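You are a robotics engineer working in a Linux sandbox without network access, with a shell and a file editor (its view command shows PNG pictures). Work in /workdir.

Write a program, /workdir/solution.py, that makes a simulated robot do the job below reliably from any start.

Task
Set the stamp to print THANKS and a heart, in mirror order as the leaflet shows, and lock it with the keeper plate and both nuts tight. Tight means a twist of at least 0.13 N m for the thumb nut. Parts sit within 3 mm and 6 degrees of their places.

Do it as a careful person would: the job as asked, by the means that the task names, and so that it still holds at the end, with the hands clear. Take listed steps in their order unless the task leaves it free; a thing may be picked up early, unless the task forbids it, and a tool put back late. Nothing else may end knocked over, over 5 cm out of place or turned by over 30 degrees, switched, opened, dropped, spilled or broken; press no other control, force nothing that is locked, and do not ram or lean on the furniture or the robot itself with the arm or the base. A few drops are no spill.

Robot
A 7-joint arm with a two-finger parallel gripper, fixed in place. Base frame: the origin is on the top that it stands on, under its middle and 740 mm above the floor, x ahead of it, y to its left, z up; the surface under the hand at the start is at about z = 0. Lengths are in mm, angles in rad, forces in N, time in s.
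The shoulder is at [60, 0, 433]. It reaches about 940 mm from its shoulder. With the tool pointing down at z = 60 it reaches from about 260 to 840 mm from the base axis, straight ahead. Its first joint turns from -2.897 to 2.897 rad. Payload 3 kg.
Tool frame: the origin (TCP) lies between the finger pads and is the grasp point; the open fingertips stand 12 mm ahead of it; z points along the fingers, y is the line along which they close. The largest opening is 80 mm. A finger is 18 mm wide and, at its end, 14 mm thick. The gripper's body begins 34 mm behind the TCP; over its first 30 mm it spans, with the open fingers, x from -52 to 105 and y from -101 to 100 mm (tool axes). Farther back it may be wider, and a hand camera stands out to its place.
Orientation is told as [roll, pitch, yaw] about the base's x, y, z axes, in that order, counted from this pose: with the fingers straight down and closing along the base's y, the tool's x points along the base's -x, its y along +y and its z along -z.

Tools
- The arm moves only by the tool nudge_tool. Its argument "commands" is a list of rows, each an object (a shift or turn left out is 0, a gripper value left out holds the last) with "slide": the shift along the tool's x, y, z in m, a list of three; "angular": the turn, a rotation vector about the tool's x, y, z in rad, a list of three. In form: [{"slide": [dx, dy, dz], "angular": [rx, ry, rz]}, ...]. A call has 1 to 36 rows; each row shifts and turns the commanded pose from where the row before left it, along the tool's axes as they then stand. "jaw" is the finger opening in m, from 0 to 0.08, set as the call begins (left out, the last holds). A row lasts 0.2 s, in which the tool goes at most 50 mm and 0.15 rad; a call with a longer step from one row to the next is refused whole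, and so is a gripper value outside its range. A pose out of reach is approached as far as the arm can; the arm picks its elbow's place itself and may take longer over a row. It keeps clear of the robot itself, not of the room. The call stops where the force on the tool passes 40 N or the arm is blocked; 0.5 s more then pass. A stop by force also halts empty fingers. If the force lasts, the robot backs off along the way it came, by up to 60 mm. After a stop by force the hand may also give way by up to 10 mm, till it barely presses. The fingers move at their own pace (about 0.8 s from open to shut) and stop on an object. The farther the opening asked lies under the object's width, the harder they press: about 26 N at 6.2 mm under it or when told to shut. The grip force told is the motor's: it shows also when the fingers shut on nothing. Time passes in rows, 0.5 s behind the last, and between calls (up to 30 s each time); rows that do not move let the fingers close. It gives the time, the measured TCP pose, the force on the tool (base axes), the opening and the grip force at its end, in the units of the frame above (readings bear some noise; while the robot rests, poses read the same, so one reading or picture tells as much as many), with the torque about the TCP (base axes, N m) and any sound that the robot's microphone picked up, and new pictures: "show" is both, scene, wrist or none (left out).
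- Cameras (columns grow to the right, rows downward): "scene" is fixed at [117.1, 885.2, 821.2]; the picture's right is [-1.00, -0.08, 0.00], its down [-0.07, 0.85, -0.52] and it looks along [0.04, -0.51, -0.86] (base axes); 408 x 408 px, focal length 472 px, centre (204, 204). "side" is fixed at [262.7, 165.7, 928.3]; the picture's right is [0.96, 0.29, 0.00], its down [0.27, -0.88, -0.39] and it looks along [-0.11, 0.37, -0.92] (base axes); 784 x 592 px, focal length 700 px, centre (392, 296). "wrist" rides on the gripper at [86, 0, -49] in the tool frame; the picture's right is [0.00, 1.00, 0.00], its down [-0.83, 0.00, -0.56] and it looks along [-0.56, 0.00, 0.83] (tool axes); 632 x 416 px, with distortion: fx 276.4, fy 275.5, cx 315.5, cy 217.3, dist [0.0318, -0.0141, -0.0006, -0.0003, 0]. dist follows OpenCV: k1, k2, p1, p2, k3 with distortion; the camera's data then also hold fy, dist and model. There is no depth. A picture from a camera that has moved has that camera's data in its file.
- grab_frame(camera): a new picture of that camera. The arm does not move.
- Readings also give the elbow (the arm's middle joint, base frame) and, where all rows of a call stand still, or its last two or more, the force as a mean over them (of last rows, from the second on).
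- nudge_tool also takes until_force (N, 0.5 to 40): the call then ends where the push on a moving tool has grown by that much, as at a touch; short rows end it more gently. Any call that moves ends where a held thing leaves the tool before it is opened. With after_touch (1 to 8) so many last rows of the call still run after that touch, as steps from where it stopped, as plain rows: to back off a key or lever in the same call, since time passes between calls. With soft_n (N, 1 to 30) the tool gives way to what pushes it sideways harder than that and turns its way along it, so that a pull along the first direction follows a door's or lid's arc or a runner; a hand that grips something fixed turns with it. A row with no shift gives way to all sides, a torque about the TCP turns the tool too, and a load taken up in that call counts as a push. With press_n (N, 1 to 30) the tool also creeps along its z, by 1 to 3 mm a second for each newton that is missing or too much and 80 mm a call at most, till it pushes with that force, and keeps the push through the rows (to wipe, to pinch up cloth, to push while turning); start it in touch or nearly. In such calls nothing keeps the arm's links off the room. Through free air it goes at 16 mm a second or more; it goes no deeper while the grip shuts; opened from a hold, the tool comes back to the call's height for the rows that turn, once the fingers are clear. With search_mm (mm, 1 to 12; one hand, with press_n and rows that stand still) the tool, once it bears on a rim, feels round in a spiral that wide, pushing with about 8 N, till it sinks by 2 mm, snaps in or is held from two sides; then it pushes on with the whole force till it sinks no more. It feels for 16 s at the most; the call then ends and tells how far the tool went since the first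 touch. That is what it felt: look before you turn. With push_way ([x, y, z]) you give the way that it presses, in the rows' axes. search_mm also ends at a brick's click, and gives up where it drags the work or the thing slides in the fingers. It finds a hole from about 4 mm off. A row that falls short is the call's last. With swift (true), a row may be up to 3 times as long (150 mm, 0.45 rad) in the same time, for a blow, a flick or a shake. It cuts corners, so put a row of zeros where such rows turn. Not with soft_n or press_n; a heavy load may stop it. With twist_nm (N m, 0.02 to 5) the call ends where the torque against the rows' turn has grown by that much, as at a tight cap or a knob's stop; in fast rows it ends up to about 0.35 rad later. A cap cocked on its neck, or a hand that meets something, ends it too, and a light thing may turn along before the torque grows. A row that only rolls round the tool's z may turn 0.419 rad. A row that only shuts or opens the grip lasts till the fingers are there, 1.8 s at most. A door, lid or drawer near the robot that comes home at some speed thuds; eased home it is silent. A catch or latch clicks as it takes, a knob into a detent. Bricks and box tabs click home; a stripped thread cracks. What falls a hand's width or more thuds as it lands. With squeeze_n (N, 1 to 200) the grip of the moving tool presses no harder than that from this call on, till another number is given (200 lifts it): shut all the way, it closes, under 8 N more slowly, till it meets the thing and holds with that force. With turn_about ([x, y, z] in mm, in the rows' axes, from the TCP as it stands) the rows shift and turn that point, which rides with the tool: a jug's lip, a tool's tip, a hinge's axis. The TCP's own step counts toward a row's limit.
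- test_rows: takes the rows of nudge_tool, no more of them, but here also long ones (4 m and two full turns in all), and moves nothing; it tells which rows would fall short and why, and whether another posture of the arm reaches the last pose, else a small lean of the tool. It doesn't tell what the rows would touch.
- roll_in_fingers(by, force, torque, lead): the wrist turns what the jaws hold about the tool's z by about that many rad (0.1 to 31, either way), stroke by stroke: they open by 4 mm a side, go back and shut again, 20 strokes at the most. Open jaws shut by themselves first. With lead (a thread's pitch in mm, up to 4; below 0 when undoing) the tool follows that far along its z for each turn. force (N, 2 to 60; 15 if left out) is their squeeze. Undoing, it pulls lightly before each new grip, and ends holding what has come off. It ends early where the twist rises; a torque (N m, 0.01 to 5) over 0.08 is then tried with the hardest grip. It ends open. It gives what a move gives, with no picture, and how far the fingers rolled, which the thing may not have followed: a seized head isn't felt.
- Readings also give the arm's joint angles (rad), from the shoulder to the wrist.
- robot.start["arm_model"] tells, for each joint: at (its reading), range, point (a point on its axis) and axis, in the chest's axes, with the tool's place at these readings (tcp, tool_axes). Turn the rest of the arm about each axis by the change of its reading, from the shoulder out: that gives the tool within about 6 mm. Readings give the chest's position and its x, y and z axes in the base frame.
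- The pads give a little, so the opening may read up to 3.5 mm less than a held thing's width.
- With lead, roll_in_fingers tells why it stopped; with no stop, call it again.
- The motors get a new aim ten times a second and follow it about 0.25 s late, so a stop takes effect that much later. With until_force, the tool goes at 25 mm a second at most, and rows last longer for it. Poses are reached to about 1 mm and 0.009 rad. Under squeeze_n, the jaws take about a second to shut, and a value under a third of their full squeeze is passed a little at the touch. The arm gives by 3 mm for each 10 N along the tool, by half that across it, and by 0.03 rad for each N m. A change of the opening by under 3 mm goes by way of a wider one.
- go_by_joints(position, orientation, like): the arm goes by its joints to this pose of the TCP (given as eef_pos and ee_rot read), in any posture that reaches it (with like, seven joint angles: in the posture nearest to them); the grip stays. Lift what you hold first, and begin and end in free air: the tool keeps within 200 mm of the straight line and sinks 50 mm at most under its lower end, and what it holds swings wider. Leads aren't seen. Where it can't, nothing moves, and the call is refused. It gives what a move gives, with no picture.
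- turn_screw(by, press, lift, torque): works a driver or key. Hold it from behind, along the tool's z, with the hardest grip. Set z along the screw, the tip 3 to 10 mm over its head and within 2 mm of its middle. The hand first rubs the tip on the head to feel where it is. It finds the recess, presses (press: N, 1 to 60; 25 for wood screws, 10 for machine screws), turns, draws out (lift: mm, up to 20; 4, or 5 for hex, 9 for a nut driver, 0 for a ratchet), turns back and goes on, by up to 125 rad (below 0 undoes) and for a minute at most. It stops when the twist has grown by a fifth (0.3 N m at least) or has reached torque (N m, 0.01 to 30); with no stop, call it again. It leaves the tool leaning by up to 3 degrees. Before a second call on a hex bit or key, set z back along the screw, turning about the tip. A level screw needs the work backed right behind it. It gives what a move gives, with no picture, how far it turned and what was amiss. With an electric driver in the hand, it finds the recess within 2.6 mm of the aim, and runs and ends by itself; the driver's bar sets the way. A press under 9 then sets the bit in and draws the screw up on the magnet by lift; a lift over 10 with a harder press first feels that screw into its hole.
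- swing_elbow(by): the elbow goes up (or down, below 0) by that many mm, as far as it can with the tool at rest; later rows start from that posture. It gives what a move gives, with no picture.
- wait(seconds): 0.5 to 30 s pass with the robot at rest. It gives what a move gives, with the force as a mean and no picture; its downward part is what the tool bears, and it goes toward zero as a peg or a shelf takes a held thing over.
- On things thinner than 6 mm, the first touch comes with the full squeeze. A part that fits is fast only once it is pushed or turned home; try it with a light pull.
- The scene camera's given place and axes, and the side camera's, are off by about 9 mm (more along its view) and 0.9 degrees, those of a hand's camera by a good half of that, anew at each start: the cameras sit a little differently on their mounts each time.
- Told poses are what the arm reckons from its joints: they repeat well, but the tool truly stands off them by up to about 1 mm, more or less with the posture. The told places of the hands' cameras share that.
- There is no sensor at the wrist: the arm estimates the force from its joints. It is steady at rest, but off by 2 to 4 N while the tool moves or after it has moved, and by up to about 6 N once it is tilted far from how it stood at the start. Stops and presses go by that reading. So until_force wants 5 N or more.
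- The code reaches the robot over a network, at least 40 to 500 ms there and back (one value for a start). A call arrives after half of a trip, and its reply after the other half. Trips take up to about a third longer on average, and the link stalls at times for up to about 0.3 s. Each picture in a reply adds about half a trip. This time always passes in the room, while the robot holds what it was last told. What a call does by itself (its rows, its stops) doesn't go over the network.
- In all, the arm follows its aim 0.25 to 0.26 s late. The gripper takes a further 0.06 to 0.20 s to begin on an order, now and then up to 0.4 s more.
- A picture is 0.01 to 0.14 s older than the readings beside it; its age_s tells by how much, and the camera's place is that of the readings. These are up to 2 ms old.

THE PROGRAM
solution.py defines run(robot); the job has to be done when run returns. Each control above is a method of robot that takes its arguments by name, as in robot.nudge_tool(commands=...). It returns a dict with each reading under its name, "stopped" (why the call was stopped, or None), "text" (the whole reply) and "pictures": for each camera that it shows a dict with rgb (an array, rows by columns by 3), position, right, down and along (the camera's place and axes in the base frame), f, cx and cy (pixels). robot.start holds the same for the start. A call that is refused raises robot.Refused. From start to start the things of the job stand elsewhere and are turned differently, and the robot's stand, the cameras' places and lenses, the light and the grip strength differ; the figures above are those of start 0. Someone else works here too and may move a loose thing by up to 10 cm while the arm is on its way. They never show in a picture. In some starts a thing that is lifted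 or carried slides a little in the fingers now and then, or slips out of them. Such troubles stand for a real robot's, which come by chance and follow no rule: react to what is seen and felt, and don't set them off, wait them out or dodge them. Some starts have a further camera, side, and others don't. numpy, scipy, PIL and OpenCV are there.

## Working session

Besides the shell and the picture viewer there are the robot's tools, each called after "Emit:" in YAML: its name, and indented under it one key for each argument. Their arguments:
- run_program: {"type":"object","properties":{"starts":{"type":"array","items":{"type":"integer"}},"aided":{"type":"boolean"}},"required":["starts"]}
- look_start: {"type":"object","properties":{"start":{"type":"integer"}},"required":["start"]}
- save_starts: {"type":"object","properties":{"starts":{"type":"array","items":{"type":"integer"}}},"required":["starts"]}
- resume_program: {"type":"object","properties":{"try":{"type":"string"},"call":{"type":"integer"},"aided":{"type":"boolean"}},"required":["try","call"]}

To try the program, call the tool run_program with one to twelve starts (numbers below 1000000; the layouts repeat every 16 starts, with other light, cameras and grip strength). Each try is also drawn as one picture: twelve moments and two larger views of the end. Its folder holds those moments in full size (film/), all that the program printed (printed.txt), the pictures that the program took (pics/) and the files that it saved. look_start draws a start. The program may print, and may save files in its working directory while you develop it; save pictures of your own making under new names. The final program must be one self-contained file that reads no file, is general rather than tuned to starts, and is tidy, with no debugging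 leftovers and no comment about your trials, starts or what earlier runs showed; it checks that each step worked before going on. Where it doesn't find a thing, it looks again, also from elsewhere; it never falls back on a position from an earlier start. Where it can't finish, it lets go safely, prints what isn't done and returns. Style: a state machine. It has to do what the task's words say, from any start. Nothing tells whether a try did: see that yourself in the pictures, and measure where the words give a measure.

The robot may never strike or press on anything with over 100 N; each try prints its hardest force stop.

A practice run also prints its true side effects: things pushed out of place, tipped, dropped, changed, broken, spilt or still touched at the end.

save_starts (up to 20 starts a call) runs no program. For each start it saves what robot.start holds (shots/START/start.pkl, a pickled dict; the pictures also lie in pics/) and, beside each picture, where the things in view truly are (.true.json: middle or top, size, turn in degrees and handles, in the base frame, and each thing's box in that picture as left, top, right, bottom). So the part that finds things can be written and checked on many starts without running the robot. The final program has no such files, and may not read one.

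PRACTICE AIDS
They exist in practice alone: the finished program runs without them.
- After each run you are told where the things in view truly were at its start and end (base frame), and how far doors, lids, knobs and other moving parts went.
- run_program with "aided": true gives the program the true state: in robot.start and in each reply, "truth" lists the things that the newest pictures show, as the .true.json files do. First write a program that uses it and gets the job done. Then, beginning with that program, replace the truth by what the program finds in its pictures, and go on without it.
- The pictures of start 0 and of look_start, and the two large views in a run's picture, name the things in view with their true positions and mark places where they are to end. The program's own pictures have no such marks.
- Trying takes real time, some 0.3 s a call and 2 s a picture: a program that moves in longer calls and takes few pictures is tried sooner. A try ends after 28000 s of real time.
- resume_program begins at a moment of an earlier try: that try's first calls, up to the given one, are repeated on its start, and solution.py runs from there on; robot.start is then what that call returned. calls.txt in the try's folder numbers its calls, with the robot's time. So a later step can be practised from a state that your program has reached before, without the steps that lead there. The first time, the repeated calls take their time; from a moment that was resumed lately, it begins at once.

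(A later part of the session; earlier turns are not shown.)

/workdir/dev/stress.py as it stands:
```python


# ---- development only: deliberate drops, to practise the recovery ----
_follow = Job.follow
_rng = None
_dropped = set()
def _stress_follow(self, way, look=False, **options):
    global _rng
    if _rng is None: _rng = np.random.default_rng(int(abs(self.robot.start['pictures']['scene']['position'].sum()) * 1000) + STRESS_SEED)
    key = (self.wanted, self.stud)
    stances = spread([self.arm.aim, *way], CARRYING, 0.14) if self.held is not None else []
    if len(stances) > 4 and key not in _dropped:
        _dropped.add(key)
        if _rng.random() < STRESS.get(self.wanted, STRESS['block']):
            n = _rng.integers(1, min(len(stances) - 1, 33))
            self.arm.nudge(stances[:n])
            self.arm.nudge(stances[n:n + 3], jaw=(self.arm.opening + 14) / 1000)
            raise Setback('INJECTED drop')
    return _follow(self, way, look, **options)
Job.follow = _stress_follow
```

View /workdir/runs/040_start110002/film.png

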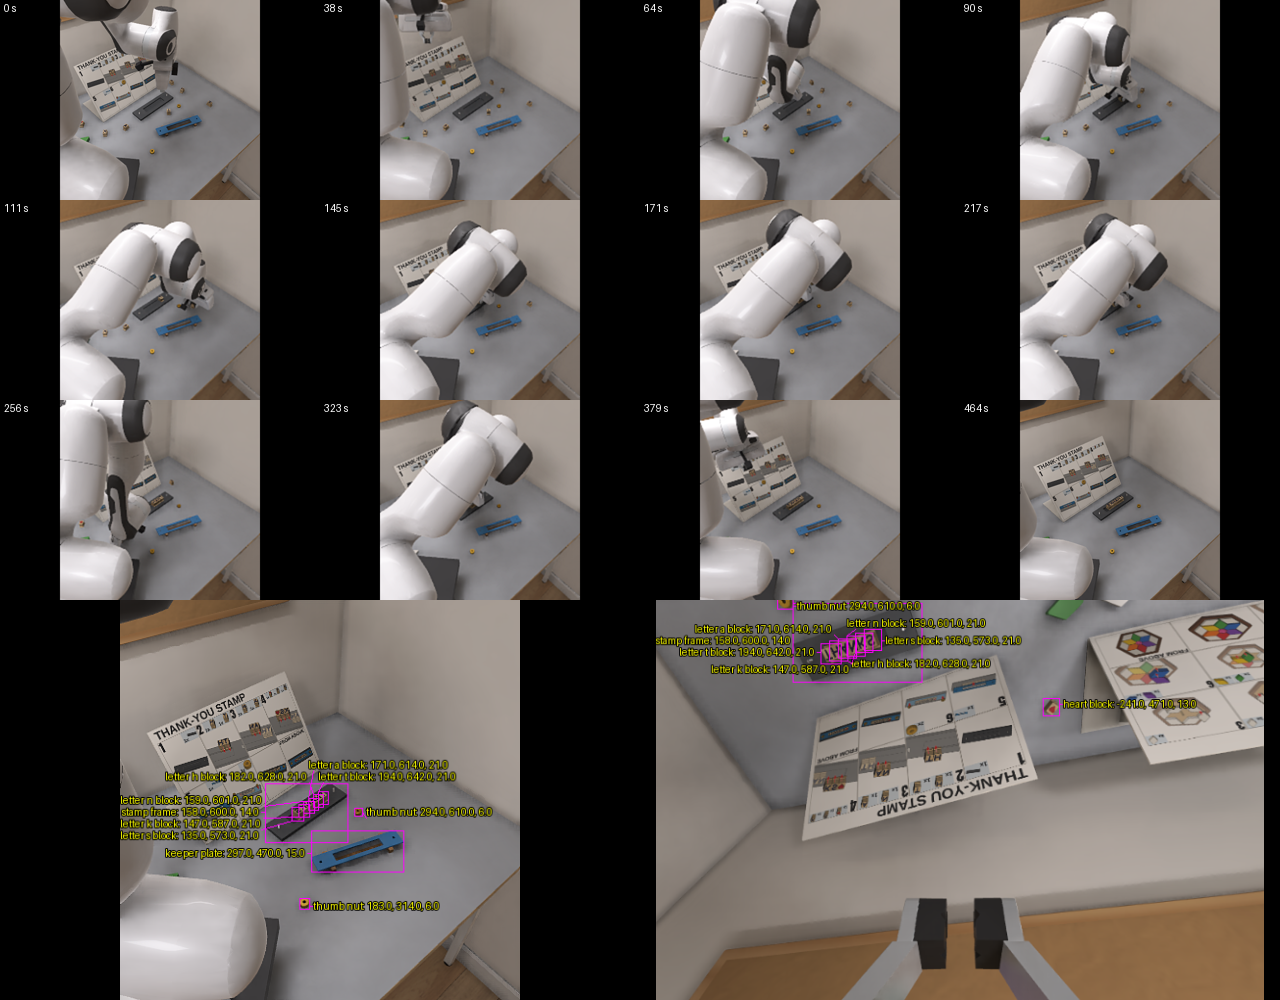

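```bash
cd /workdir && ls runs/040_start110002/pics | grep png | tail -40 | tr '\n' ' '; echo; tail -70 runs/040_start110002/calls.txt | cut -c1-200; wc -l dev/src/*.py
```

```text
000_wrist.png 002_wrist.png 003_wrist.png 005_wrist.png 006_wrist.png 008_wrist.png 009_wrist.png 013_wrist.png 015_wrist.png 018_wrist.png 020_wrist.png 024_wrist.png 031_wrist.png 044_wrist.png 046_wrist.png 060_wrist.png 063_wrist.png 072_wrist.png 083_wrist.png 086_wrist.png 095_wrist.png 109_wrist.png 111_wrist.png 119_wrist.png 134_wrist.png 136_wrist.png 147_wrist.png 149_wrist.png 158_wrist.png 171_wrist.png 173_wrist.png 187_wrist.png 189_wrist.png 195_wrist.png 202_wrist.png 210_wrist.png 212_wrist.png 221_wrist.png 223_wrist.png 225_wrist.png 
155 305.3 s nudge_tool
156 306.8 s nudge_tool
157 308.0 s test_rows
158 309.5 s nudge_tool
159 311.6 s nudge_tool
160 314.7 s nudge_tool
161 316.0 s nudge_tool
162 317.4 s nudge_tool
163 317.8 s test_rows
164 323.0 s nudge_tool
165 324.5 s nudge_tool
166 326.2 s nudge_tool
167 327.8 s nudge_tool
168 329.1 s nudge_tool
169 329.4 s test_rows
170 331.1 s nudge_tool
171 332.6 s nudge_tool
172 334.3 s nudge_tool
173 336.2 s nudge_tool
174 337.4 s nudge_tool
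175 338.7 s nudge_tool
176 340.1 s nudge_tool
177 341.6 s nudge_tool
178 344.4 s test_rows
179 349.9 s nudge_tool
180 351.9 s nudge_tool
181 353.2 s nudge_tool
182 356.4 s nudge_tool
183 357.7 s nudge_tool
184 359.1 s nudge_tool
185 360.6 s nudge_tool
186 361.0 s test_rows
187 365.5 s nudge_tool
188 366.2 s test_rows
189 367.4 s nudge_tool
190 368.2 s test_rows
191 369.4 s nudge_tool
192 373.6 s nudge_tool
193 375.1 s go_by_joints
194 376.4 s go_by_joints
195 377.7 s go_by_joints
196 379.0 s go_by_joints
197 380.4 s go_by_joints
198 384.0 s nudge_tool
199 387.5 s nudge_tool
200 391.2 s nudge_tool
201 394.8 s nudge_tool
202 398.3 s nudge_tool
203 401.9 s nudge_tool
204 405.6 s nudge_tool
205 409.1 s nudge_tool
206 412.6 s nudge_tool
207 416.2 s nudge_tool
208 419.6 s nudge_tool
209 420.9 s go_by_joints
210 422.1 s go_by_joints
211 423.4 s go_by_joints
212 424.6 s go_by_joints
213 425.9 s go_by_joints
214 429.3 s nudge_tool
215 432.8 s nudge_tool
216 436.5 s nudge_tool
217 440.2 s nudge_tool
218 443.6 s nudge_tool
219 447.2 s nudge_tool
220 450.7 s nudge_tool
221 454.1 s nudge_tool
222 457.6 s nudge_tool
223 461.9 s nudge_tool
224 463.3 s nudge_tool
   347 dev/src/p1.py
   519 dev/src/p2.py
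   298 dev/src/p3.py
  1075 dev/src/p4.py
  2239 total
```

```bash
cd /workdir && cat dev/src/p3.py
```

```text
# ---------------------------------------------------------------------------------------------
# Moving the arm
# ---------------------------------------------------------------------------------------------

SHOULDER = np.array([60.0, 0.0, 433.0])
WRIST_REACH = (240.0, 711.0)           # from the shoulder
YAW_RANGE = (-1.9, 3.45)               # of the tool, counted from its azimuth
TRAVEL_LEVEL = 46.0                    # above all that lies on the table
NO_WALL_WITHIN = 520.0                 # of the shoulder
VEIL, THIN_VEIL = 6.0, -14.0           # the thin one shows what lies right against a leaflet
BRISK, CARRYING, SLOW = 45.0, 24.0, 10.0           # mm for each row
STILL = {'slide': [0, 0, 0]}
PLAIN_POSTURE = np.array([0, 0.1, 0, 2.2, 0, 0.84, 0])
PLAY = np.array([1.2] * 3 + [0.012] * 3)           # between the pose aimed at and the one reached

HAND = np.vstack([box_points(corners, 26) for corners in (
    box((-28, 28), (-102, 102), (-105, -34)), box((-53, 0), (-30, 30), (-105, -34)),
    box((30, 110), (-24, 24), (-95, -38)))])
LINK_RADII = np.array([48, 48, 55, 55, 45, 48, 60, 65, 65])
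ROBOT_BODY = [solid(np.eye(4), box((-210, 146), (-150, 215), (70, 100))),
              solid(np.eye(4), slab(32, 32, 70, 900, -155, 172))]


class Setback(Exception):
    """A step did not work out; the job recovers and tries again."""


def azimuth(place):
    return np.arctan2(place[1] - SHOULDER[1], place[0] - SHOULDER[0])


def stance_of(pose, middle=None):
    """A tool pose as a stance, with the yaw near `middle`, or else where the last joint allows."""
    turn = pose[:3, :3] @ FINGERS_DOWN
    middle = azimuth(pose[:3, 3]) + np.mean(YAW_RANGE) if middle is None else middle
    return np.r_[pose[:3, 3], np.arctan2(turn[2, 1], turn[2, 2]), -np.arcsin(turn[2, 0]),
                 middle + wrap(yaw_of(turn) - middle)]


def raised(stance, by):
    return stance + (0, 0, by, 0, 0, 0)


def backed(stance, by):
    """The stance drawn back along the fingers."""
    return np.r_[stance[:3] - by * pose_of(stance)[:3, 2], stance[3:]]


def between(start, goal, step, turn):
    """Stances from after the start up to the goal, at most a step and a turn apart."""
    count = max(norm(goal[:3] - start[:3]) / step, norm(goal[3:] - start[3:]) / turn, 1e-6)
    return list(np.linspace(start, goal, int(np.ceil(count)) + 1)[1:])


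def spread(way, step, turn):
    return [stance for a, b in zip(way, way[1:]) for stance in between(a, b, step, turn)]


class Skeleton:
    """The arm's joints and links."""

    def __init__(self, reading):
        model = reading['arm_model']
        self.zero, self.ranges, self.axes = (np.array(model[key]) for key in ('at', 'range', 'axis'))
        self.points = np.array(model['point']) + reading['chest position']
        self.tool = rigid(np.array(model['tcp']) + reading['chest position'])
        self.tool[:3, :3] = np.transpose(model['tool_axes'])

    def chain(self, joints):
        """A point on each joint's axis, each axis, and the tool's pose."""
        moved, points, axes = np.eye(4), [], []
        for point, axis, angle in zip(self.points, self.axes, joints - self.zero):
            points.append(apply(moved, point))
            axes.append(moved[:3, :3] @ axis)
            turn = rigid(turn=angle * axis)
            turn[:3, 3] = point - turn[:3, :3] @ point
            moved = moved @ turn
        return np.array(points), np.array(axes), moved @ self.tool

    def balls(self, joints):
        """The middles of balls, of LINK_RADII, that cover the links behind the hand."""
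        points, axes, _ = self.chain(joints)
        wrist, forearm, side = points[4], -axes[4], axes[5]
        return np.array([points[6] - 35 * axes[6], points[6] - 105 * axes[6], wrist, wrist + 75 * side,
                         wrist + 100 * forearm + 75 * side, wrist + 190 * forearm + 50 * side,
                         wrist + 280 * forearm, points[3] + 55 * axes[3], points[3] - 55 * axes[3]])

    def foresee(self, joints, stances):
        """The joint angles that follow stances by the least motion, as the arm does."""
        path = [joints]
        for goal in map(pose_of, stances):
            points, axes, tool = self.chain(path[-1])
            miss = np.r_[(goal - tool)[:3, 3] / 1000, cv2.Rodrigues(goal[:3, :3] @ tool[:3, :3].T)[0].ravel()]
            slopes = np.c_[np.cross(axes, tool[:3, 3] - points) / 1000, axes]
            path.append(path[-1] + slopes @ np.linalg.solve(slopes.T @ slopes + 1e-5 * np.eye(6), miss))

    def leeway(self, path, room):
        """Along a path of joint angles: how far the joints are from their ends, and the links from things."""
        spares = np.minimum(path - self.ranges[:, 0], self.ranges[:, 1] - path).min(1)
        return spares, np.array([room.gap(self.balls(joints), LINK_RADII) for joints in path])

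    def is_free(self, path, room, floor):
        """Whether, along a path of joint angles, the joints stay in range and the links come no
        nearer to things than `floor`, or than they are at its start."""
        spares, gaps = self.leeway(path, room)
        return spares.min() > min(0.05, spares[0] - 0.01) and gaps.min() > min(floor, gaps[0]) - 3


class Arm:
    """Turns stances into rows for the robot, and keeps its readings."""

    def __init__(self, robot):
        self.robot = robot
        self.camera, self.skeleton = Camera(robot.start), Skeleton(robot.start)
        self.read(robot.start)
        self.aim = self.stance

    def read(self, reply):
        self.reply, self.opening = reply, reply['grip_width']
        self.pose = pose_of(np.r_[reply['eef_pos'], reply['ee_rot']])
        self.joints = q = np.array(reply['joint angles'])
        self.stance = stance_of(self.pose, q[0] + q[2] * np.cos(q[1]) - q[4] * np.cos(q[5]) - q[6])

    def rows(self, stances):
        """The robot takes slides in tenths of a mm, so each row makes up for the last one's rounding."""
        pose, rows = pose_of(self.aim), []
        for stance in stances:
            step = twist_of(inv(pose) @ pose_of(stance))
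            slide, turn = step[:3].round(1), step[3:]
            rows.append({'slide': (slide / 1000).tolist(), 'angular': turn.tolist()})
            pose = pose @ rigid(slide, turn)
        return rows

    def nudge(self, stances, rests=0, **options):
        """One call of the robot. Returns None, or why it ended early."""
        self.read(self.robot.nudge_tool(commands=self.rows(stances) + [STILL] * rests, **options))
        stop = self.reply['stopped'] or next((key for key in self.reply if 'out of reach' in key), None)
        goal = self.stance if stop else stances[-1] if stances else self.aim
        self.aim = np.clip(goal, self.stance - PLAY, self.stance + PLAY)
        return stop

    def move(self, way, step=BRISK, look=False, turn=0.14, **options):
        """Goes through the stances of a way that should be free; returns a view if asked to."""
        stances = spread([self.aim, *way], step, turn)
        for calls_left in range((len(stances) - 1) // 34, -1, -1):
            some, stances = stances[:34], stances[34:]
            last = {'show': 'wrist'} if look and not calls_left else {}
            stop = self.nudge(some, rests=int(not calls_left), **options, **last)
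            if stop:
                raise Setback(stop)
        return View(self.camera, self.reply) if look else None

    def settle(self, goal, within=0.55):
        """Goes to a nearby stance and trims away what it stands off."""
        self.move([goal], SLOW)
        allowed = np.array([within] * 2 + [max(within, 0.7)] + [0.006] * 3)
        for _ in range(3):
            off = goal - self.stance
            if (np.abs(off) <= allowed).all():
                break
            self.move([self.aim + 0.7 * off * (np.abs(off) > allowed)], SLOW)

    def feel(self, shift, force):
        """Moves by a shift of up to 90 mm, but stops at a touch. Returns whether it touched."""
        stop = self.nudge(between(self.aim, self.aim + np.r_[shift, 0, 0, 0], 2.5, 1)[:36], until_force=force)
        if stop and 'force' not in stop:
            raise Setback(stop)
        return bool(stop)

    def jaws(self, opening, **options):
        self.nudge([], rests=1, jaw=min(opening, 80) / 1000, **options)

    def look(self):
        self.nudge([], rests=1, show='wrist')
        return View(self.camera, self.reply)

    def can_follow(self, way, room, floor):
        """Whether the whole arm gets along a way."""
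        path = self.skeleton.foresee(self.joints, spread([self.stance, *way], 22, 0.08))
        if not self.skeleton.is_free(path, room, floor):
            return False
        try:
            verdict = self.robot.test_rows(commands=self.rows(spread([self.aim, *way], 150, 0.6)[:36]))
        except self.robot.Refused:
            return False
        return not any('fall short' in key for key in verdict)

    def unwind(self, room, front):
        """Takes the arm by its joints, in short hops, toward its plain posture high over the
        table. Returns false if it is about there already, or if there is no room for that."""
        if norm(self.joints[3:6] - PLAIN_POSTURE[3:6]) < 0.6:
            return False
        bearing, floor = azimuth(self.stance), min(room.slack(self.stance, front), 0) - 3
        for aside, turn in itertools.product((0, 0.3, -0.3, 0.6, -0.6), (0, 0.8, -0.8)):
            last_joint = np.clip(bearing - self.stance[5], -2.6, 1.1) + turn
            path = np.linspace(self.joints, PLAIN_POSTURE + (bearing + aside, 0, 0, 0, 0, 0, last_joint), 41)
            stances = [stance_of(self.skeleton.chain(joints)[2]) for joints in path]
            if self.skeleton.is_free(path, room, 0) and all(
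                    room.slack(s, front) > floor and room.lifted(s, front)[2] < s[2] + 8 for s in stances):
                return sum(map(self.hop, stances[8::8], path[8::8])) > 0
        return False

    def hop(self, stance, joints):
        """Goes by the joints to a stance, if the robot finds a way there."""
        try:
            self.read(self.robot.go_by_joints(position=stance[:3].tolist(), orientation=wrap(stance[3:]).tolist(),
                                              like=joints.tolist()))
        except self.robot.Refused:
            return False
        self.aim = self.stance
        if self.reply['stopped']:
            raise Setback(self.reply['stopped'])
        return True


class Room:
    """What the arm has to keep clear of."""

    def __init__(self):
        self.leaflets = []             # (pose, left end, right end)
        self.margin = 28.0             # kept from the leaflets
        self.veil = VEIL
        self.table = 0.0               # its height
        self.outline = None            # a solid over the table as far as it was seen

    @property
    def solids(self):
        return [leaflet_solid(*leaflet) for leaflet in self.leaflets]

    @property
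    def screens(self):
        """The leaflets and the robot, enlarged by the veil: nothing is looked for behind these."""
        return grown(self.solids + ROBOT_BODY, self.veil)

    def gap(self, middles, radii):
        """How far balls are clear of the leaflets and of the table's far edges. A wall may or may
        not stand at such an edge, so reaching over it counts for less."""
        radii, middles = np.broadcast_to(radii, middles.shape[:-1]).ravel(), middles.reshape(-1, 3)
        gaps = distance(middles, self.solids) - radii - self.margin
        if self.outline is not None:
            near = NO_WALL_WITHIN - norm((middles - SHOULDER)[:, :2], axis=1)
            gaps = np.minimum(gaps, np.maximum(-distance(middles, [self.outline]) - radii, near) / 6)
        return gaps.min()

    def slack(self, stance, front):
        """By how much a stance is clear of the room, the robot and the ends of its reach.
        `front` holds points of the fingers and their load, in the tool frame."""
        pose = pose_of(stance)
        place, axis = pose[:3, 3], pose[:3, 2]
        neck = place - 207 * axis
        inward = SHOULDER - neck - axis * (axis @ (SHOULDER - neck))
        wrist = neck + 88 * inward / norm(inward)
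        hand = apply(pose, np.vstack([HAND, front]))
        links = np.array([place - 135 * axis, neck, wrist])
        reach, turn = norm(wrist - SHOULDER), stance[5] - azimuth(place)
        rigid_limits = min(distance(hand, ROBOT_BODY).min() - 4,
                           (distance(links, ROBOT_BODY) - (45, 45, 55)).min(),
                           hand[:len(HAND), 2].min() - self.table - 4, hand[:, 2].min() - self.table + 0.5,
                           reach - WRIST_REACH[0], WRIST_REACH[1] - reach,
                           300 * min(turn - YAW_RANGE[0], YAW_RANGE[1] - turn))
        return min(self.gap(hand, 0), self.gap(links, (48, 55, 70)), 10 * rigid_limits)

    def lifted(self, stance, front):
        """The stance, raised if need be until hand and load pass over what lies on the table."""
        lowest = apply(pose_of(stance), np.vstack([HAND, front]))[:, 2].min()
        return raised(stance, max(self.table + TRAVEL_LEVEL - lowest, 0))

    def ways(self, start, goal, front):
        """Ways from the start to the goal that are free, the plainer ones first. Only near its
        ends may a way be as tight as they are."""
        first, last = self.lifted(start, front), self.lifted(goal, front)
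        ends = [(end[:2], min(self.slack(end, front), 0)) for end in (start, goal, first, last)]

        def is_free(stance):
            floor = min(0, *(slack * (1 - norm(stance[:2] - end) / 120) for end, slack in ends))
            return self.slack(stance, front) > floor - 1.5 and self.lifted(stance, front)[2] < stance[2] + 6

        def drawn_in(stance, radius):
            return np.r_[SHOULDER[:2] + radius * heading(azimuth(stance))[:2], stance[2], 0, 0, stance[5]]

        def turned(stance, like):
            return np.r_[stance[:3], like[3:]]

        for level in (0, 120, 200, 310, 360):
            a, b = (raised(stance, max(level - stance[2], 0)) for stance in (first, last))
            middles = [[], [turned(b, a)], [turned(a, b)]]
            for radius in (460, 380, 560):
                half = drawn_in((a + b) / 2, radius)
                middles += [[half], [drawn_in(a, radius), drawn_in(b, radius)], [turned(half, a), turned(half, b)]]
            for middle in middles:
                middle = [self.lifted(stance, front) for stance in middle]
                slanting, square = [first, *middle, last], [first, a, *middle, b, last]
                for way in [square, slanting][:1 + bool(level and middle)]:
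                    steps = spread(way, 20, 0.15)
                    if all(map(is_free, steps[::4] + steps)):
                        yield [s for s, before in zip([*way, goal], [start, *way]) if (s != before).any()] or [goal]
```

```bash
cd /workdir && sed -n 1,560p dev/src/p4.py
```

```text
# ---------------------------------------------------------------------------------------------
# Grips and viewpoints
# ---------------------------------------------------------------------------------------------

PITCH_RANGE = (-0.42, 0.75)            # of the tool, with its fingertips at the table
PAD = np.array([(x, 0, z) for x in np.arange(-8.5, 9) for z in np.arange(-11.5, 12)])   # 1 mm cells

# Choices for a grip, each with its cost: the height of the fingertips over the part's underside,
# their offset from its middle (across and along their closing), how much wider than the part they
# open, and their roll and yaw against it.
SQUARE = {(0, 0): 0}
ROLLED = {(roll, 0): 12 * abs(roll) for roll in (0, 0.15, -0.15, 0.3, -0.3)}
ASKEW = {(roll, yaw): 12 * abs(roll) + 7 * abs(yaw) for roll in (0, 0.3, -0.3) for yaw in (0, 0.3, -0.3, 0.55, -0.55)}
GRIP_CHOICES = {
    'block': ({9: 0, 16: 1.6, 2: 1}, {(-2, 0): 0, (3, 0): 0.2, (-7, 0): 1, (7, 0): 1}, {18: 0, 9: 1.1}, ASKEW),
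    'nut': ({3: 0, 6: 1.5, 10: 1.5}, {(0, 0): 0}, {17: 0, 8: 1.1}, SQUARE),
    'plate': ({0.8: 0, 2.3: 1}, {(x, y): abs(x) / 10 for x in (0, 15, -15, 35, -35) for y in (0, 16.9, -16.9)},
              {14: 0, 8: 1}, ROLLED),
}
HOVER = 50.0                           # from this far back the hand takes its last look at a part


@dataclass(eq=False)
class Grip:
    pose: np.ndarray                   # of the part, or one that is equal to it
    hold: np.ndarray                   # the tool's pose in the part's frame, once it is gripped
    skew: tuple                        # roll and yaw by which the fingers come askew to that
    width: float                       # what the shut fingers read
    opening: float
    direct: bool                       # the part can go to its place in this grip
    cost: float

    @property
    def stance(self):
        return stance_of(self.pose @ self.hold) + (0, 0, 0, self.skew[0], 0, self.skew[1])


def pinch(shape, hold, axis):
    """How wide a part is between pads that close along one of its axes, and the area they press."""
    pad = apply(hold, PAD)
    for corners in sorted(shape.pinches, key=lambda c: (c[0, axis] - c[1, axis], c[0, 2] - c[1, 2])):
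        outside = np.delete(np.maximum(corners[0] - pad, pad - corners[1]), axis, 1).max(1)
        if outside.min() < 2 and abs(corners[:, axis].mean() - hold[axis, 3]) < 4:
            return np.ptp(corners[:, axis]), (outside < 0).sum()
    return 0, 0


def righting(held):
    """The tool's pitch that brings a held part nearest to upright, and the tilt that is left."""
    pitch = np.clip(np.arctan2(held[0, 2], -held[2, 2]), *PITCH_RANGE)
    return pitch, tilt_of(pose_of([0, 0, 0, 0, pitch, 0]) @ held)


def grips_for(part, pitches):
    """The grips on a part, however it lies, with the fingers closing about level."""
    heights, offsets, gaps, skews = GRIP_CHOICES.get(part.name, GRIP_CHOICES['block'])
    extent = np.ptp(np.vstack(part.shape.pinches), axis=0)
    for pose, axis, side, pitch in itertools.product(equal_poses(part), range(3), (1, -1), pitches):
        closing = pose[:3, axis]
        if abs(closing[2]) > 0.5 or extent[axis] > 60:
            continue
        level = np.cross(closing, Z) / norm(closing[:2])
        up = np.cross(level, closing)
        tool = np.eye(4)
        tool[:3, :3] = np.c_[-side * level, side * closing, -up] @ rigid(turn=pitch * Y)[:3, :3]
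        underside = np.abs(up @ pose[:3, :3]) @ np.minimum(part.shape.boxes[0][1] - part.shape.boxes[0][0], 30) / 2
        fingertips = 12 * np.cos(pitch) + 9 * abs(np.sin(pitch))
        tilt = righting(inv(tool) @ pose)[1]
        for height, offset in itertools.product(heights, offsets):
            tool[:3, 3] = part.middle + np.dot(offset, (level, closing)) + (height + fingertips - underside) * up
            hold = inv(pose) @ tool
            width, area = pinch(part.shape, hold, axis)
            if area < 45:
                continue
            direct = axis == 1 and not pitch and tilt_of(pose) < (0.25 if part.name == 'plate' else 0.12) \
                and (offset == (-2, 0) and height > 8 if part.name in GLYPHS else not offset[1])
            passed = extent[axis] - 3 if part.name in GLYPHS and pose[2, 2] < 0.95 else width
            cost = heights[height] + offsets[offset] + 3 * abs(pitch) + 4 * abs(closing[2]) + 14 * tilt + 150 / area
            for gap, skew in itertools.product(gaps, skews):
                opening = passed + gap + 15 * max(map(abs, skew))
                plain = direct and not any(skew)
                yield Grip(pose, hold, skew, width, opening, plain, cost + gaps[gap] + skews[skew] + 8 * (not plain))


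def stood_up(pose, level):
    """A leaning pose, set upright at a level."""
    axis = np.cross(pose[:3, 2], Z)
    turned = rigid(turn=axis * tilt_of(pose) / (norm(axis) + 1e-9)) @ pose
    return upright(*pose[:2, 3], level, yaw_of(turned))


def settled(thing, table):
    """A measured pose with the noise taken out: level if nearly so, and on the table if near it.
    A nut looks alike from both sides and all round; it is taken as upward, with its y level."""
    pose = thing.pose
    if thing.name == 'nut':
        pose = pose @ NUT_OVER if pose[2, 2] < 0 else pose
        pose = pose @ rigid(turn=np.arctan2(pose[2, 1], pose[2, 0]) * Z)
    if tilt_of(pose) < (0.03 if thing.name == 'plate' else 0.1):
        pose = stood_up(pose, pose[2, 3])
    height = Thing(thing.name, pose).corners[:, 2].min() - table
    return rigid(-height * (height < 2.5) * Z) @ pose


def viewpoints(camera, point, away, pitches):
    """Stances from which the hand camera has the point just above the middle of its picture."""
    for pitch, turn in itertools.product(pitches, np.linspace(*YAW_RANGE, 15)[1:-1]):
        stance = np.array([0, 0, 0, 0, pitch, azimuth(point) + turn])
        stance[:3] = point - apply(pose_of(stance) @ camera.mount, away * np.array([0, -0.08, 1]))
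        yield stance


# ---------------------------------------------------------------------------------------------
# The job
# ---------------------------------------------------------------------------------------------

BLOCK_PITCH = 18.1
ENTRY_GAP = 2.5                        # a block goes in this far from its neighbour, then slides up
SNUG = 1.2                             # and is pressed on by this much
AIMS = ((0, 0), (0, 0), (0, 0.85), (0, -0.85), (-0.85, 0), (0.85, 0))    # of attempts to set a part
NUT_START = 25.1                       # height of a nut's underside where it meets the thread
NUT_SEAT = FRAME_TOP + PLATE_THICK
NUT_HOLD = 15.0                        # height of the TCP over a gripped nut's underside
NUT_OPENING = 29.0
THREAD_PITCH = 1.0
TIGHT, SURELY_TIGHT = 0.13, 0.16       # N m
TWIST_STEP = 0.1
LIGHT_GRIP, TWIST_GRIP, FULL_GRIP = 10, 30, 200    # N
PATIENCE = 160                         # states that one step of the leaflet may take
CLOSE_VIEW = 270.0                     # a camera this near tells glyphs and edges for sure
SURE = 0.65                            # support of a model that fits what is there
LEAFLET_MARGIN = 14.0                  # once the camera is calibrated
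LEAST_SLACK = -22.0                    # where nothing else will do, the hand feels its way this close


class State(Enum):
    SURVEY = auto()
    CALIBRATE = auto()
    CHOOSE = auto()
    APPROACH = auto()
    SEARCH = auto()
    EXAMINE = auto()
    FIND_PLATE = auto()
    GRIP = auto()
    PUT_ASIDE = auto()
    SET_BLOCK = auto()
    SET_PLATE = auto()
    SET_NUT = auto()
    RUN_DOWN = auto()
    TIGHTEN = auto()
    INSPECT = auto()
    RECOVER = auto()
    GIVE_UP = auto()
    END = auto()


class Job:
    """Each state is the method of its name, and returns the next state."""

    def __init__(self, robot):
        self.robot, self.arm, self.room = robot, Arm(robot), Room()
        self.camera = self.arm.camera
        self.pairs = []                # stereo pairs of the survey
        self.frame = self.plate = self.rest = None
        self.bare = None               # a grid, and each cell's distance from clutter
        self.loose = []                # blocks and nuts that lie about
        self.lumps = []                # things that could be a part that has tumbled
        self.built = {}                # glyph, 'plate' or a stud's x: the part's pose in the frame
        self.twists = {}               # for each tight nut, the twist measured on it
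        self.wanted = self.stud = self.part = self.plan = None
        self.held = None               # the pose, in the tool frame, of the part in the fingers
        self.spot = None               # a point to examine, and from how far
        self.trouble = ''              # the latest setback
        self.begin_step()

    def begin_step(self):
        self.effort = self.attempts = 0
        self.room.veil = VEIL
        self.last_seen = None          # where the wanted part was
        self.searched = []             # spots examined since then
        self.there_before = [thing.place for thing in self.loose + self.lumps]
        self.failed_grips = []
        self.out_of_reach = []         # stances at the part's place that the arm found no way to
        self.heights = []              # of the nut in hand, before each stroke
        self.bites = []                # twists measured on it
        return State.CHOOSE

    def run(self, state=State.SURVEY):
        while state is not State.END:
            dbg('STATE', state.name, self.wanted, self.arm.reply['clock'])
            self.effort += 1
            try:
                following = getattr(self, state.name.lower())()
            except (Setback, self.robot.Refused, np.linalg.LinAlgError) as trouble:
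                print(f'Setback in {state.name}: {trouble}')
                dbg('SETBACK', trouble)
                self.effort, self.trouble = self.effort + 4, str(trouble)
                following = State.END if state is State.GIVE_UP else State.RECOVER
            state = State.GIVE_UP if self.effort > PATIENCE and following is not State.END else following

    # -- what is where ------------------------------------------------------------------------

    def built_things(self):
        return [Thing(key if key in SHAPES else 'nut', self.frame.pose @ pose) for key, pose in self.built.items()]

    def fixtures(self):
        """The frame, the plate's rest, and the plate while it lies about."""
        away = 'plate' in self.built or (self.wanted == 'plate' and self.held is not None)
        return [self.frame, self.rest] + [self.plate] * (not away)

    def obstacles(self, but=None):
        things = self.fixtures() + self.built_things() + self.loose + self.lumps
        return solids_of(thing for thing in things if thing is not but)

    def on_frame(self, thing):
        return distance(np.r_[thing.place[:2], FRAME_TOP / 2][None], self.frame.solids)[0] < 0

    def strays(self):
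        """Parts that lie on the open frame without being built in, in the order to take them off."""
        axis = apply(self.frame.pose, np.linspace((-POCKET_END, 0, 20), (POCKET_END, 0, 20), 17))
        parts = sorted((t for t in self.loose if t.measured), key=lambda t: t.middle @ self.frame.pose[:3, 0])
        return [t for t in [self.plate, *parts] if 'plate' not in self.built and distance(axis, t.solids).min() < 20]

    def warm_solids(self):
        return solids_of(t for t in [self.rest, *self.built_things(), *self.loose] if t.name != 'plate')

    def load_solids(self, view):
        return [] if self.held is None else Thing(self.part.name, view.tool @ self.held).solids

    def measure(self, view, thing, found=()):
        """Fits a loose part to a close view, among the things found in it; returns the support."""
        level = tilt_of(thing.pose) < 1e-3
        beside = [t for t in found if t.name != 'lump' and 16 < apart(t.middle, thing.middle) < 40]
        others = solids_of(t for t in self.fixtures() + self.built_things() + beside if t is not thing) \
            + self.load_solids(view)
        trials = [(thing, LEVEL, 4)] if level else [(thing, NEARBY, 4), (thing, 3 * np.array(NEARBY), 9)]
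        if level and thing.name in GLYPHS and self.on_frame(thing):
            sight = view.eye - thing.place - BLOCK_TOP * Z
            for rise in self.frame.place[2] + np.array([POCKET_FLOOR, FRAME_TOP]) - thing.place[2]:
                trials.append((Thing(thing.name, rigid(sight * rise / sight[2]) @ thing.pose), LEVEL, 4))
        seen = max((fit([view], guess, leeway, others, reach) for guess, leeway, reach in trials),
                   key=lambda seen: seen.support)
        dbg('   measure', thing.name, seen.pose[:3, 3], np.degrees(yaw_of(seen.pose)), np.degrees(tilt_of(seen.pose)), seen.support)
        thing.measured = seen.support > SURE and not lacks_glyph(view, thing.name, seen.pose, others)
        if thing.measured:
            thing.pose = stood_up(seen.pose, seen.pose[2, 3]) if level else seen.pose
            thing.seen_from = norm(view.eye - thing.place)
        return seen.support * thing.measured

    def merge(self, view, grid, screens, known, found):
        """Joins things found in a view to those known, keeping of each the better sighting.
        Returns all of them, and those that this view has measured."""
        support = {thing: 0 for thing in found}
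        for thing in found:
            stands_clear = not hidden(thing.place[None] + Z, view.eye, solids_of(self.fixtures()))[0]
            if thing.name != 'lump' and thing.seen_from < CLOSE_VIEW and (stands_clear or self.on_frame(thing)):
                support[thing] = self.measure(view, thing, found)
        kept = []
        for old in known:
            away = norm(view.eye - old.place)
            twins = [new for new in found if apart(new.middle, old.middle) < 17]
            around = old.middle + box_points(slab(11, 11, 0, 10), 99)
            if away < CLOSE_VIEW and view.sees(around, screens).all() and grid.covers(old.place, 25):
                best = max((support[new] for new in twins), default=0)
                support[old] = self.measure(view, old, found) if old.measured else 0
                keep = support[old] > best + 0.02
            else:
                keep = all((old.measured or old.seen_from < away) and not new.measured for new in twins)
            if keep:
                kept.append(old)
                found = [new for new in found if new not in twins]
        return kept + found, [thing for thing in kept + found if support.get(thing)]

    def note(self, view):
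        """Updates the loose parts and the lumps from a view. Returns the parts that it measured."""
        screens = self.room.screens + grown(solids_of(self.built_things()), 2) + self.load_solids(view)
        grid, level = Grid(view.ground(600), min(view.eye[2], 420), 1), self.room.table
        found = find_blocks(view, grid, level, screens) + find_nuts(view, grid, level, screens)
        higher = find_blocks(view, Grid(self.frame.place, 125, 1), level + POCKET_FLOOR, screens)
< truncated lines 280-302 >
...lf.frame.pose) - self.arm.stance[5]) + np.pi) / 2
        for away in (220, 330):
            view = self.look_at(self.frame.place, away, across, unlike=unlike) or self.arm.look()
            if self.refit_frame(view):
                return view
            yaws = yaw_of(self.frame.pose) + np.arange(-np.pi / 2, np.pi / 2, 0.035)
            score, pose = find_outline(view, 'frame', self.room.table, self.frame.place, 130, self.room.screens, yaws)
            before, self.frame.pose = self.frame.pose, pose
            if score > 0.4 and self.refit_frame(view):
                return view
            self.frame.pose = before
        raise Setback('the frame is not where it was')

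    def place_of(self, key):
        """Where a part belongs, as a pose in the frame."""
        if key == 'plate':
            return rigid(FRAME_TOP * Z)
        if key not in GLYPHS:
            return rigid((self.stud, 0, NUT_START) if key == 'nut' else (key, 0, NUT_SEAT))
        x = POCKET_END - BLOCK_LONG / 2 - 0.1 - BLOCK_PITCH * GLYPHS.index(key)
        if key == GLYPHS[-1] and GLYPHS[-2] in self.built:
            x = (self.built[GLYPHS[-2]][0, 3] - BLOCK_LONG / 2 - POCKET_END) / 2
        return rigid((x, 0, POCKET_FLOOR))

    def misplaced(self, view, keys):
        """Measures built parts in a view; returns the keys of those that are not in their places."""
        things, wrong = dict(zip(self.built, self.built_things())), []
        for key in keys:
            thing = things[key]
            others = solids_of(t for t in things.values() if t is not thing) + self.frame.solids[1:]
            leeway = (1.5, 1, 0.05, 1e-3, 1e-3, 0.03) if key in GLYPHS else (1.5, 1.5, 2, 0.03, 0.03, 0.02)
            seen = fit([view], thing, leeway, others + self.room.screens)
            there = seen.support > 0.55 and not lacks_glyph(view, key, seen.pose, others + self.room.screens)
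            local = inv(self.frame.pose) @ seen.pose
            off = Thing(thing.name, local).corners - Thing(thing.name, self.place_of(key)).corners
            dbg('   built', key, twist_of(local) * (1, 1, 1, 57, 57, 57), norm(off, axis=1).max(), seen.support)
            in_the_way = key == GLYPHS[-2] and GLYPHS[-1] not in self.built and off[:, 0].mean() < -1.3
            if there:
                self.built[key] = stood_up(local, self.place_of(key)[2, 3])
            if not there or norm(off, axis=1).max() > 3.4 or in_the_way:
                wrong.append(key)
        return wrong

    def verify(self, view):
        """The built parts that are not in their places, in this view and in one from elsewhere."""
        wrong = self.misplaced(view, self.built) if self.refit_frame(view) else list(self.built)
        return self.misplaced(self.locate_frame([view]), wrong) if wrong else []

    def check_work(self, view):
        """Whether all that is built is in place. If a part is not, it and those that came after
        it count as lying about again."""
        wrong, things = self.verify(view), dict(zip(self.built, self.built_things()))
        for key in itertools.dropwhile(lambda key: key not in wrong, things):
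            del self.built[key]
            if key in GLYPHS:
                self.loose.append(replace(things[key], scores={key: 1}, measured=True))
        return not wrong

    def lose(self, place):
        """Notes that the wanted part is not where it should be, and was last at this place."""
        self.last_seen, self.searched = np.r_[place[:2], self.room.table + 12], []

    # -- getting about ------------------------------------------------------------------------

    def front(self, opening=None, spacing=30):
        """Points on the fingers and on their load, in the tool frame."""
        points = [finger_points(opening or self.arm.opening, spacing)]
        if self.held is not None:
            points += [apply(self.held, box_points(corners, spacing)) for corners in self.part.shape.boxes]
        return np.vstack(points)

    def way_to(self, goal, onward=(), opening=None):
        """A way to the goal that is free and that the arm can follow, and then onward; or None."""
        front = self.front(opening)
        floor = min(0, *(self.room.slack(stance, front) for stance in (goal, *onward)))
        for way in itertools.islice(self.room.ways(self.arm.stance, goal, front), 8 * (floor >= LEAST_SLACK)):
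            if self.arm.can_follow([*way, *onward], self.room, floor):
                return way
        return None

    def first_way(self, options, goals):
        """The first option that the arm has a way for, and that way; `goals` gives an option's
        arguments for `way_to`. Finding none, the arm unwinds and tries them once more."""
        for again, some in enumerate(itertools.tee(options)):
            if again and not self.unwind():
                break
            for option in some:
                way = self.way_to(*goals(option))
                if way is not None:
                    return option, way
        return None, None

    def lift(self):
        """Draws the hand back, and up over what lies on the table, as far as it will go."""
        back = backed(self.arm.aim, 20)
        way = [self.arm.aim, back, self.room.lifted(back, self.front())]
        return self.arm.nudge(spread(way, CARRYING, 1), rests=1)

    def unwind(self):
        if self.room.lifted(self.arm.stance, self.front())[2] > self.arm.stance[2]:
            self.lift()
        dbg('   unwind', self.arm.joints, self.arm.stance)
        return self.arm.unwind(self.room, self.front())

    def follow(self, way, look=False, **options):
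        """Moves along a way; warily, if it begins or ends near a leaflet or a wall."""
        if min(self.room.gap(apply(pose_of(end), HAND), 0) for end in (self.arm.aim, way[-1])) < -4:
            options['until_force'] = 12
        return self.arm.move(way, BRISK if self.held is None else CARRYING, look, **options)

    def go(self, goal, look=False, **options):
        _, way = self.first_way([goal], lambda stance: [stance])
        if way is None:
            raise Setback('no free way')
        return self.follow(way, look, **options)

    def look_at(self, point, away, yaw=None, pitches=(0.15, 0.45, -0.15), unlike=()):
        """A view of a point from the free stance whose yaw is nearest to the one given, and from
        elsewhere than the views `unlike`; or None."""
        front, options = self.front(), []
        for stance in viewpoints(self.camera, point, away, pitches):
            stance = self.room.lifted(stance, front)
            eye = (pose_of(stance) @ self.camera.mount)[:3, 3]
            slack = self.room.slack(stance, front)
            if slack > 0 and not hidden(point[None] + 10 * Z, eye, self.room.screens)[0]:
                turn = stance[5] - self.arm.stance[5] if yaw is None else wrap(stance[5] - yaw)
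                alike = sum(max(130 - norm(eye - view.eye), 0) for view in unlike)
                options.append((abs(turn) + 2 * abs(stance[4] - pitches[0]) - min(slack - 4, 0) + alike / 20, stance))
        _, way = self.first_way(sorted(options, key=lambda option: option[0])[:10], lambda option: option[1:])
        return way and self.follow(way, look=True)

    def draw_back(self, by, look=False):
        return self.follow([backed(self.arm.aim, by)], look)

    # -- states: finding out how things stand -------------------------------------------------

    def survey(self):
        """Looks over the table from above the leaflets, until frame, plate and a leaflet are found."""
        self.arm.move([np.r_[self.arm.aim[:2], 400, self.arm.aim[3:]]], jaw=0.004)
        scene = self.robot.start['pictures']['scene']
        middle = scene['position'] - scene['along'] * scene['position'][2] / scene['along'][2]
        bearing, radius, best, done = azimuth(middle), 430.0, {}, []
        for count, offset in enumerate((0, 0, -0.5, 0.5, -1.0, 1.0, -1.5, 1.5, -2.0, 2.0)):
            station = np.clip(bearing + offset, -2.3, 1.85)
            if count >= 4 and len(best) == 2 and self.room.leaflets:
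                break
            if all(abs(station - other) > 0.22 for other in done):
                done.append(station)
                self.pairs.append(self.stereo_pair(station, radius + 4 * (self.effort % 11)))
            if count >= 3:
                self.room.leaflets = find_leaflets(self.pairs)
                best = self.find_frame_and_plate()
            elif not count:
                score, pose = find_outline(self.pairs[-1][0], 'plate', REST_TOP, self.pairs[-1][0].ground(600), 340)
                if score > 0.6:
                    bearing = azimuth(pose[:3, 3]) + 0.1
                    radius = np.clip(norm((pose[:3, 3] - SHOULDER)[:2]), 430, 500)
        if len(best) < 2:
            raise Setback('frame and plate were not both found')
        self.frame, self.plate = best['frame'], best['plate']
        dbg('   found', self.frame.place, self.plate.place, [(p[:2, 3].round(), round(np.degrees(yaw_of(p))), round(l), round(r)) for p, l, r in self.room.leaflets])
        return State.CALIBRATE

    def stereo_pair(self, bearing, radius):
        def stance(bearing, radius):
            return np.r_[SHOULDER[:2] + radius * heading(bearing)[:2], 400, 0, 0.3, bearing]

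        arc = [stance(b, radius) for b in np.linspace(azimuth(self.arm.aim), bearing, 5)[1:]]
        way = [s + (self.arm.aim - stance(azimuth(self.arm.aim), radius)) * share
               for s, share in zip(arc, (0.75, 0.5, 0.25, 0))]
        return self.arm.move(way, look=True), self.arm.move([stance(bearing, radius + 60)], look=True)

    def find_frame_and_plate(self):
        """Each view gives its best match for each; the match that most views share counts."""
        found = {}
        for name, z in (('plate', REST_TOP), ('frame', 0)):
            screens = grown(self.room.solids, 10) + grown(solids_of(found.values()), 3)
            matches = [find_outline(view, name, z, view.ground(600), 340, screens)
                       for pair in self.pairs for view in pair]
            votes = [sum(score ** 2 for score, other in matches if apart(other[:3, 3], pose[:3, 3]) < 28)
                     for _, pose in matches]
            best = np.argmax(np.add(votes, [score for score, _ in matches]))
            dbg('   outline', name, np.array([s for s, _ in matches]), np.array(votes), matches[best][1][:3, 3])
            if votes[best] > 0.6:
                found[name] = Thing(name, matches[best][1])
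        return found

    def calibrate(self):
        """Views the frame from all sides to learn how the camera sits, then maps the table."""
        far = [view for pair in self.pairs for view in pair]
        turns = [yaw_of(self.frame.pose) + quarter * np.pi / 2 for quarter in range(4)]
        turns.sort(key=lambda yaw: stance_of(upright(*self.frame.place, yaw) @ rigid(turn=np.pi * Y))[5])
        near = [self.look_at(self.frame.place, 200, yaw, pitches) or self.arm.look()
                for yaw, pitches in zip(turns, itertools.cycle([(0, 0.3), (0.4, 0.15)]))]
        for _ in range(2):
            self.room.table, agreeing = calibrate(self.camera, far + near, [self.frame, self.plate], self.room.screens)
        dbg('   mount', self.camera.mount[:3, 3], self.room.table, agreeing, self.frame.place, np.degrees(yaw_of(self.frame.pose)))
        if agreeing < 4:
            raise Setback('the views of the frame do not agree')
        self.camera.mount_error, self.room.margin = 1.0, LEAFLET_MARGIN
        self.room.leaflets = find_leaflets(self.pairs) or self.room.leaflets
        dbg('   leaflets', [apply(p, [(l, 0, 0), (r, 0, 0)])[:, :2].round().ravel() for p, l, r in self.room.leaflets])
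        if self.room.leaflets:
            pose, *_ = min(self.room.leaflets, key=lambda l: distance(self.frame.place[None], [leaflet_solid(*l)])[0])
            if np.cos(yaw_of(pose) - yaw_of(self.frame.pose)) < 0:
                self.frame.pose = self.frame.pose @ FLIP
        self.rest = Thing('rest', self.plate.pose @ rigid(-REST_TOP * Z))
        self.map_table(far)
        for view in far + near:
            self.note(view)
        dbg('   loose', [(t.name, t.place[:2].round().tolist(), bool(t.measured)) for t in self.loose])
        return self.begin_step()

    def map_table(self, views):
        patches = [view.flatten(Grid(self.frame.place, 200, 4), 0, self.room.screens) for view in views]
        self.camera.table_colour += np.median(np.vstack([colours[seen] for colours, seen in patches]), 0)
        grid = Grid(self.frame.place, 700, 4)
        seen, bare = np.sum([bare_table(view, grid, self.room.screens) for view in views], 0)
        bare = cv2.morphologyEx(((bare > 0) & (2 * bare >= seen)).astype(np.uint8), cv2.MORPH_OPEN, np.ones((3, 3)))
        regions = cv2.connectedComponents(bare)[1]
        around = apply(self.frame.pose, rectangle(160, 70, 0, 10)[0])
        table = np.isin(regions, grid.read(regions, around)) & (bare > 0)
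        self.bare = grid, grid.step * cv2.distanceTransform(table.astype(np.uint8), cv2.DIST_L2, 5)
        if table.sum() > 1000:
            self.room.outline = np.insert(ConvexHull(grid.place(*np.nonzero(table))).equations, 2, 0, axis=1)

    def steps_left(self):
        return [key for key in (*GLYPHS, 'plate') if key not in self.built] \
            + [stud for stud in (STUD_X, -STUD_X) if stud not in self.twists]

    def choose(self):
        """Takes up the next step of the leaflet that is not done, or first what lies in its way."""
        if self.trouble and self.built and 'plate' not in self.built:
            self.trouble = ''
            self.check_work(self.locate_frame())
        if not self.steps_left():
            return State.INSPECT
        step = self.steps_left()[0]
        first = next((thing.name for thing in self.strays()), step)
        self.wanted, self.stud = (first, None) if step in SHAPES else ('nut', step)
        return State.RUN_DOWN if step in self.built else State.APPROACH

    def is_due(self, name):
        return name == 'nut' and 'plate' in self.built or name == self.steps_left()[0]

    def is_new(self, thing):
        return all(apart(thing.place, place) > 25 for place in self.there_before)

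    def suspects(self):
        """Things that could be the wanted part in some odd pose."""
        return self.lumps + [thing for thing in self.loose
                             if not thing.measured or (thing.name != self.wanted and self.is_new(thing))]

    def search(self):
        """Picks the next spot to look at for the wanted part: where it was, things that are not
        made out yet, and then the whole table; and all that once more, right up to the leaflets."""
        centre = self.frame.place if self.last_seen is None else self.last_seen
        spots = [(0, centre, 245)] * (self.last_seen is not None)
        for thing in self.suspects() * (self.wanted != 'plate'):
```

```bash
cd /workdir && python3 -c "
from PIL import Image
import os
ims=[Image.open(f'runs/040_start110002/pics/{n}_wrist.png') for n in ['212','221','223','225']]
W,H=ims[0].size
o=Image.new('RGB',(2*W,2*H))
for i,m in enumerate(ims): o.paste(m,((i%2)*W,(i//2)*H))
o.save('/tmp/v.png')
"; ls runs/040_start110002/pics | tail; cat dev/x13.py; cat dev/mk.sh
```

```text
210_wrist.json
210_wrist.png
212_wrist.json
212_wrist.png
221_wrist.json
221_wrist.png
223_wrist.json
223_wrist.png
225_wrist.json
225_wrist.png

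def experiment(job):
    job.room.leaflets=[(np.array(p),l,r) for p,l,r in [([[0.650363806182247, -0.7596228798608825, 0.0, -302.49592883875357], [0.7596228798608825, 0.650363806182247, 0.0, 258.98693792666626], [0.0, 0.0, 1.0, 0.0], [0.0, 0.0, 0.0, 1.0]], 228.00866294128306, 662.4798589157023), ([[0.7098114915853675, -0.704391685366427, 0.0, -304.7883443167948], [0.704391685366427, 0.7098114915853675, 0.0, 307.1334795566143], [0.0, 0.0, 1.0, 0.0], [0.0, 0.0, 0.0, 1.0]], -463.4533110125035, -43.45331101250348)]]
    job.built={k:job.place_of(k) for k in (*GLYPHS,'plate',STUD_X)}
    job.twists={STUD_X:0.2}; job.loose=[]; job.lumps=[]; job.held=None; job.part=None
    job.frame.pose=upright(32,437,job.room.table,np.radians(45.3))
    job.begin_step(); job.wanted,job.stud='nut',-STUD_X
    job.lose(job.arm.stance[:3]); job.spot=(job.last_seen,245)
    job.run(State.EXAMINE)
#!/bin/bash
# mk.sh: dev build; mk.sh final: no debug lines; mk.sh resume RUN CALL [experiment.py]: dev build that starts from a snapshot
cd /workdir
if [ "$1" = final ]; then cat dev/src/p?.py | grep -v '^\s*dbg(' > solution.py
else cat dev/src/p?.py dev/hook.py > solution.py; fi
if [ "$1" = stress ]; then echo "STRESS = $2; STRESS_SEED = ${3:-0}" >> solution.py; cat dev/stress.py >> solution.py; fi
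if [ "$1" = resume ]; then python3 - "$2" "$3" "$4" <<'PY'
import sys,glob,pickle,zlib,base64
d=glob.glob(f'/workdir/runs/{sys.argv[1]}*')[0]
snap=[s for s in pickle.load(open(d+'/snaps.pkl','rb')) if s['call']<=int(sys.argv[2])][-1]
if snap['call']!=int(sys.argv[2]): snap['call']=int(sys.argv[2]); snap['aim']=None
snap['camera'].pop('maps',None)
s=open('/workdir/solution.py').read().replace('#RESUME#','RESUME = '+repr(base64.b64encode(zlib.compress(pickle.dumps(snap)))))
if sys.argv[3]: s+='\n'+open(sys.argv[3]).read()
open('/workdir/solution.py','w').write(s); print('resume',d,snap['call'],snap['state'])
PY
fi
python3 -m py_compile solution.py && wc -l solution.py
```

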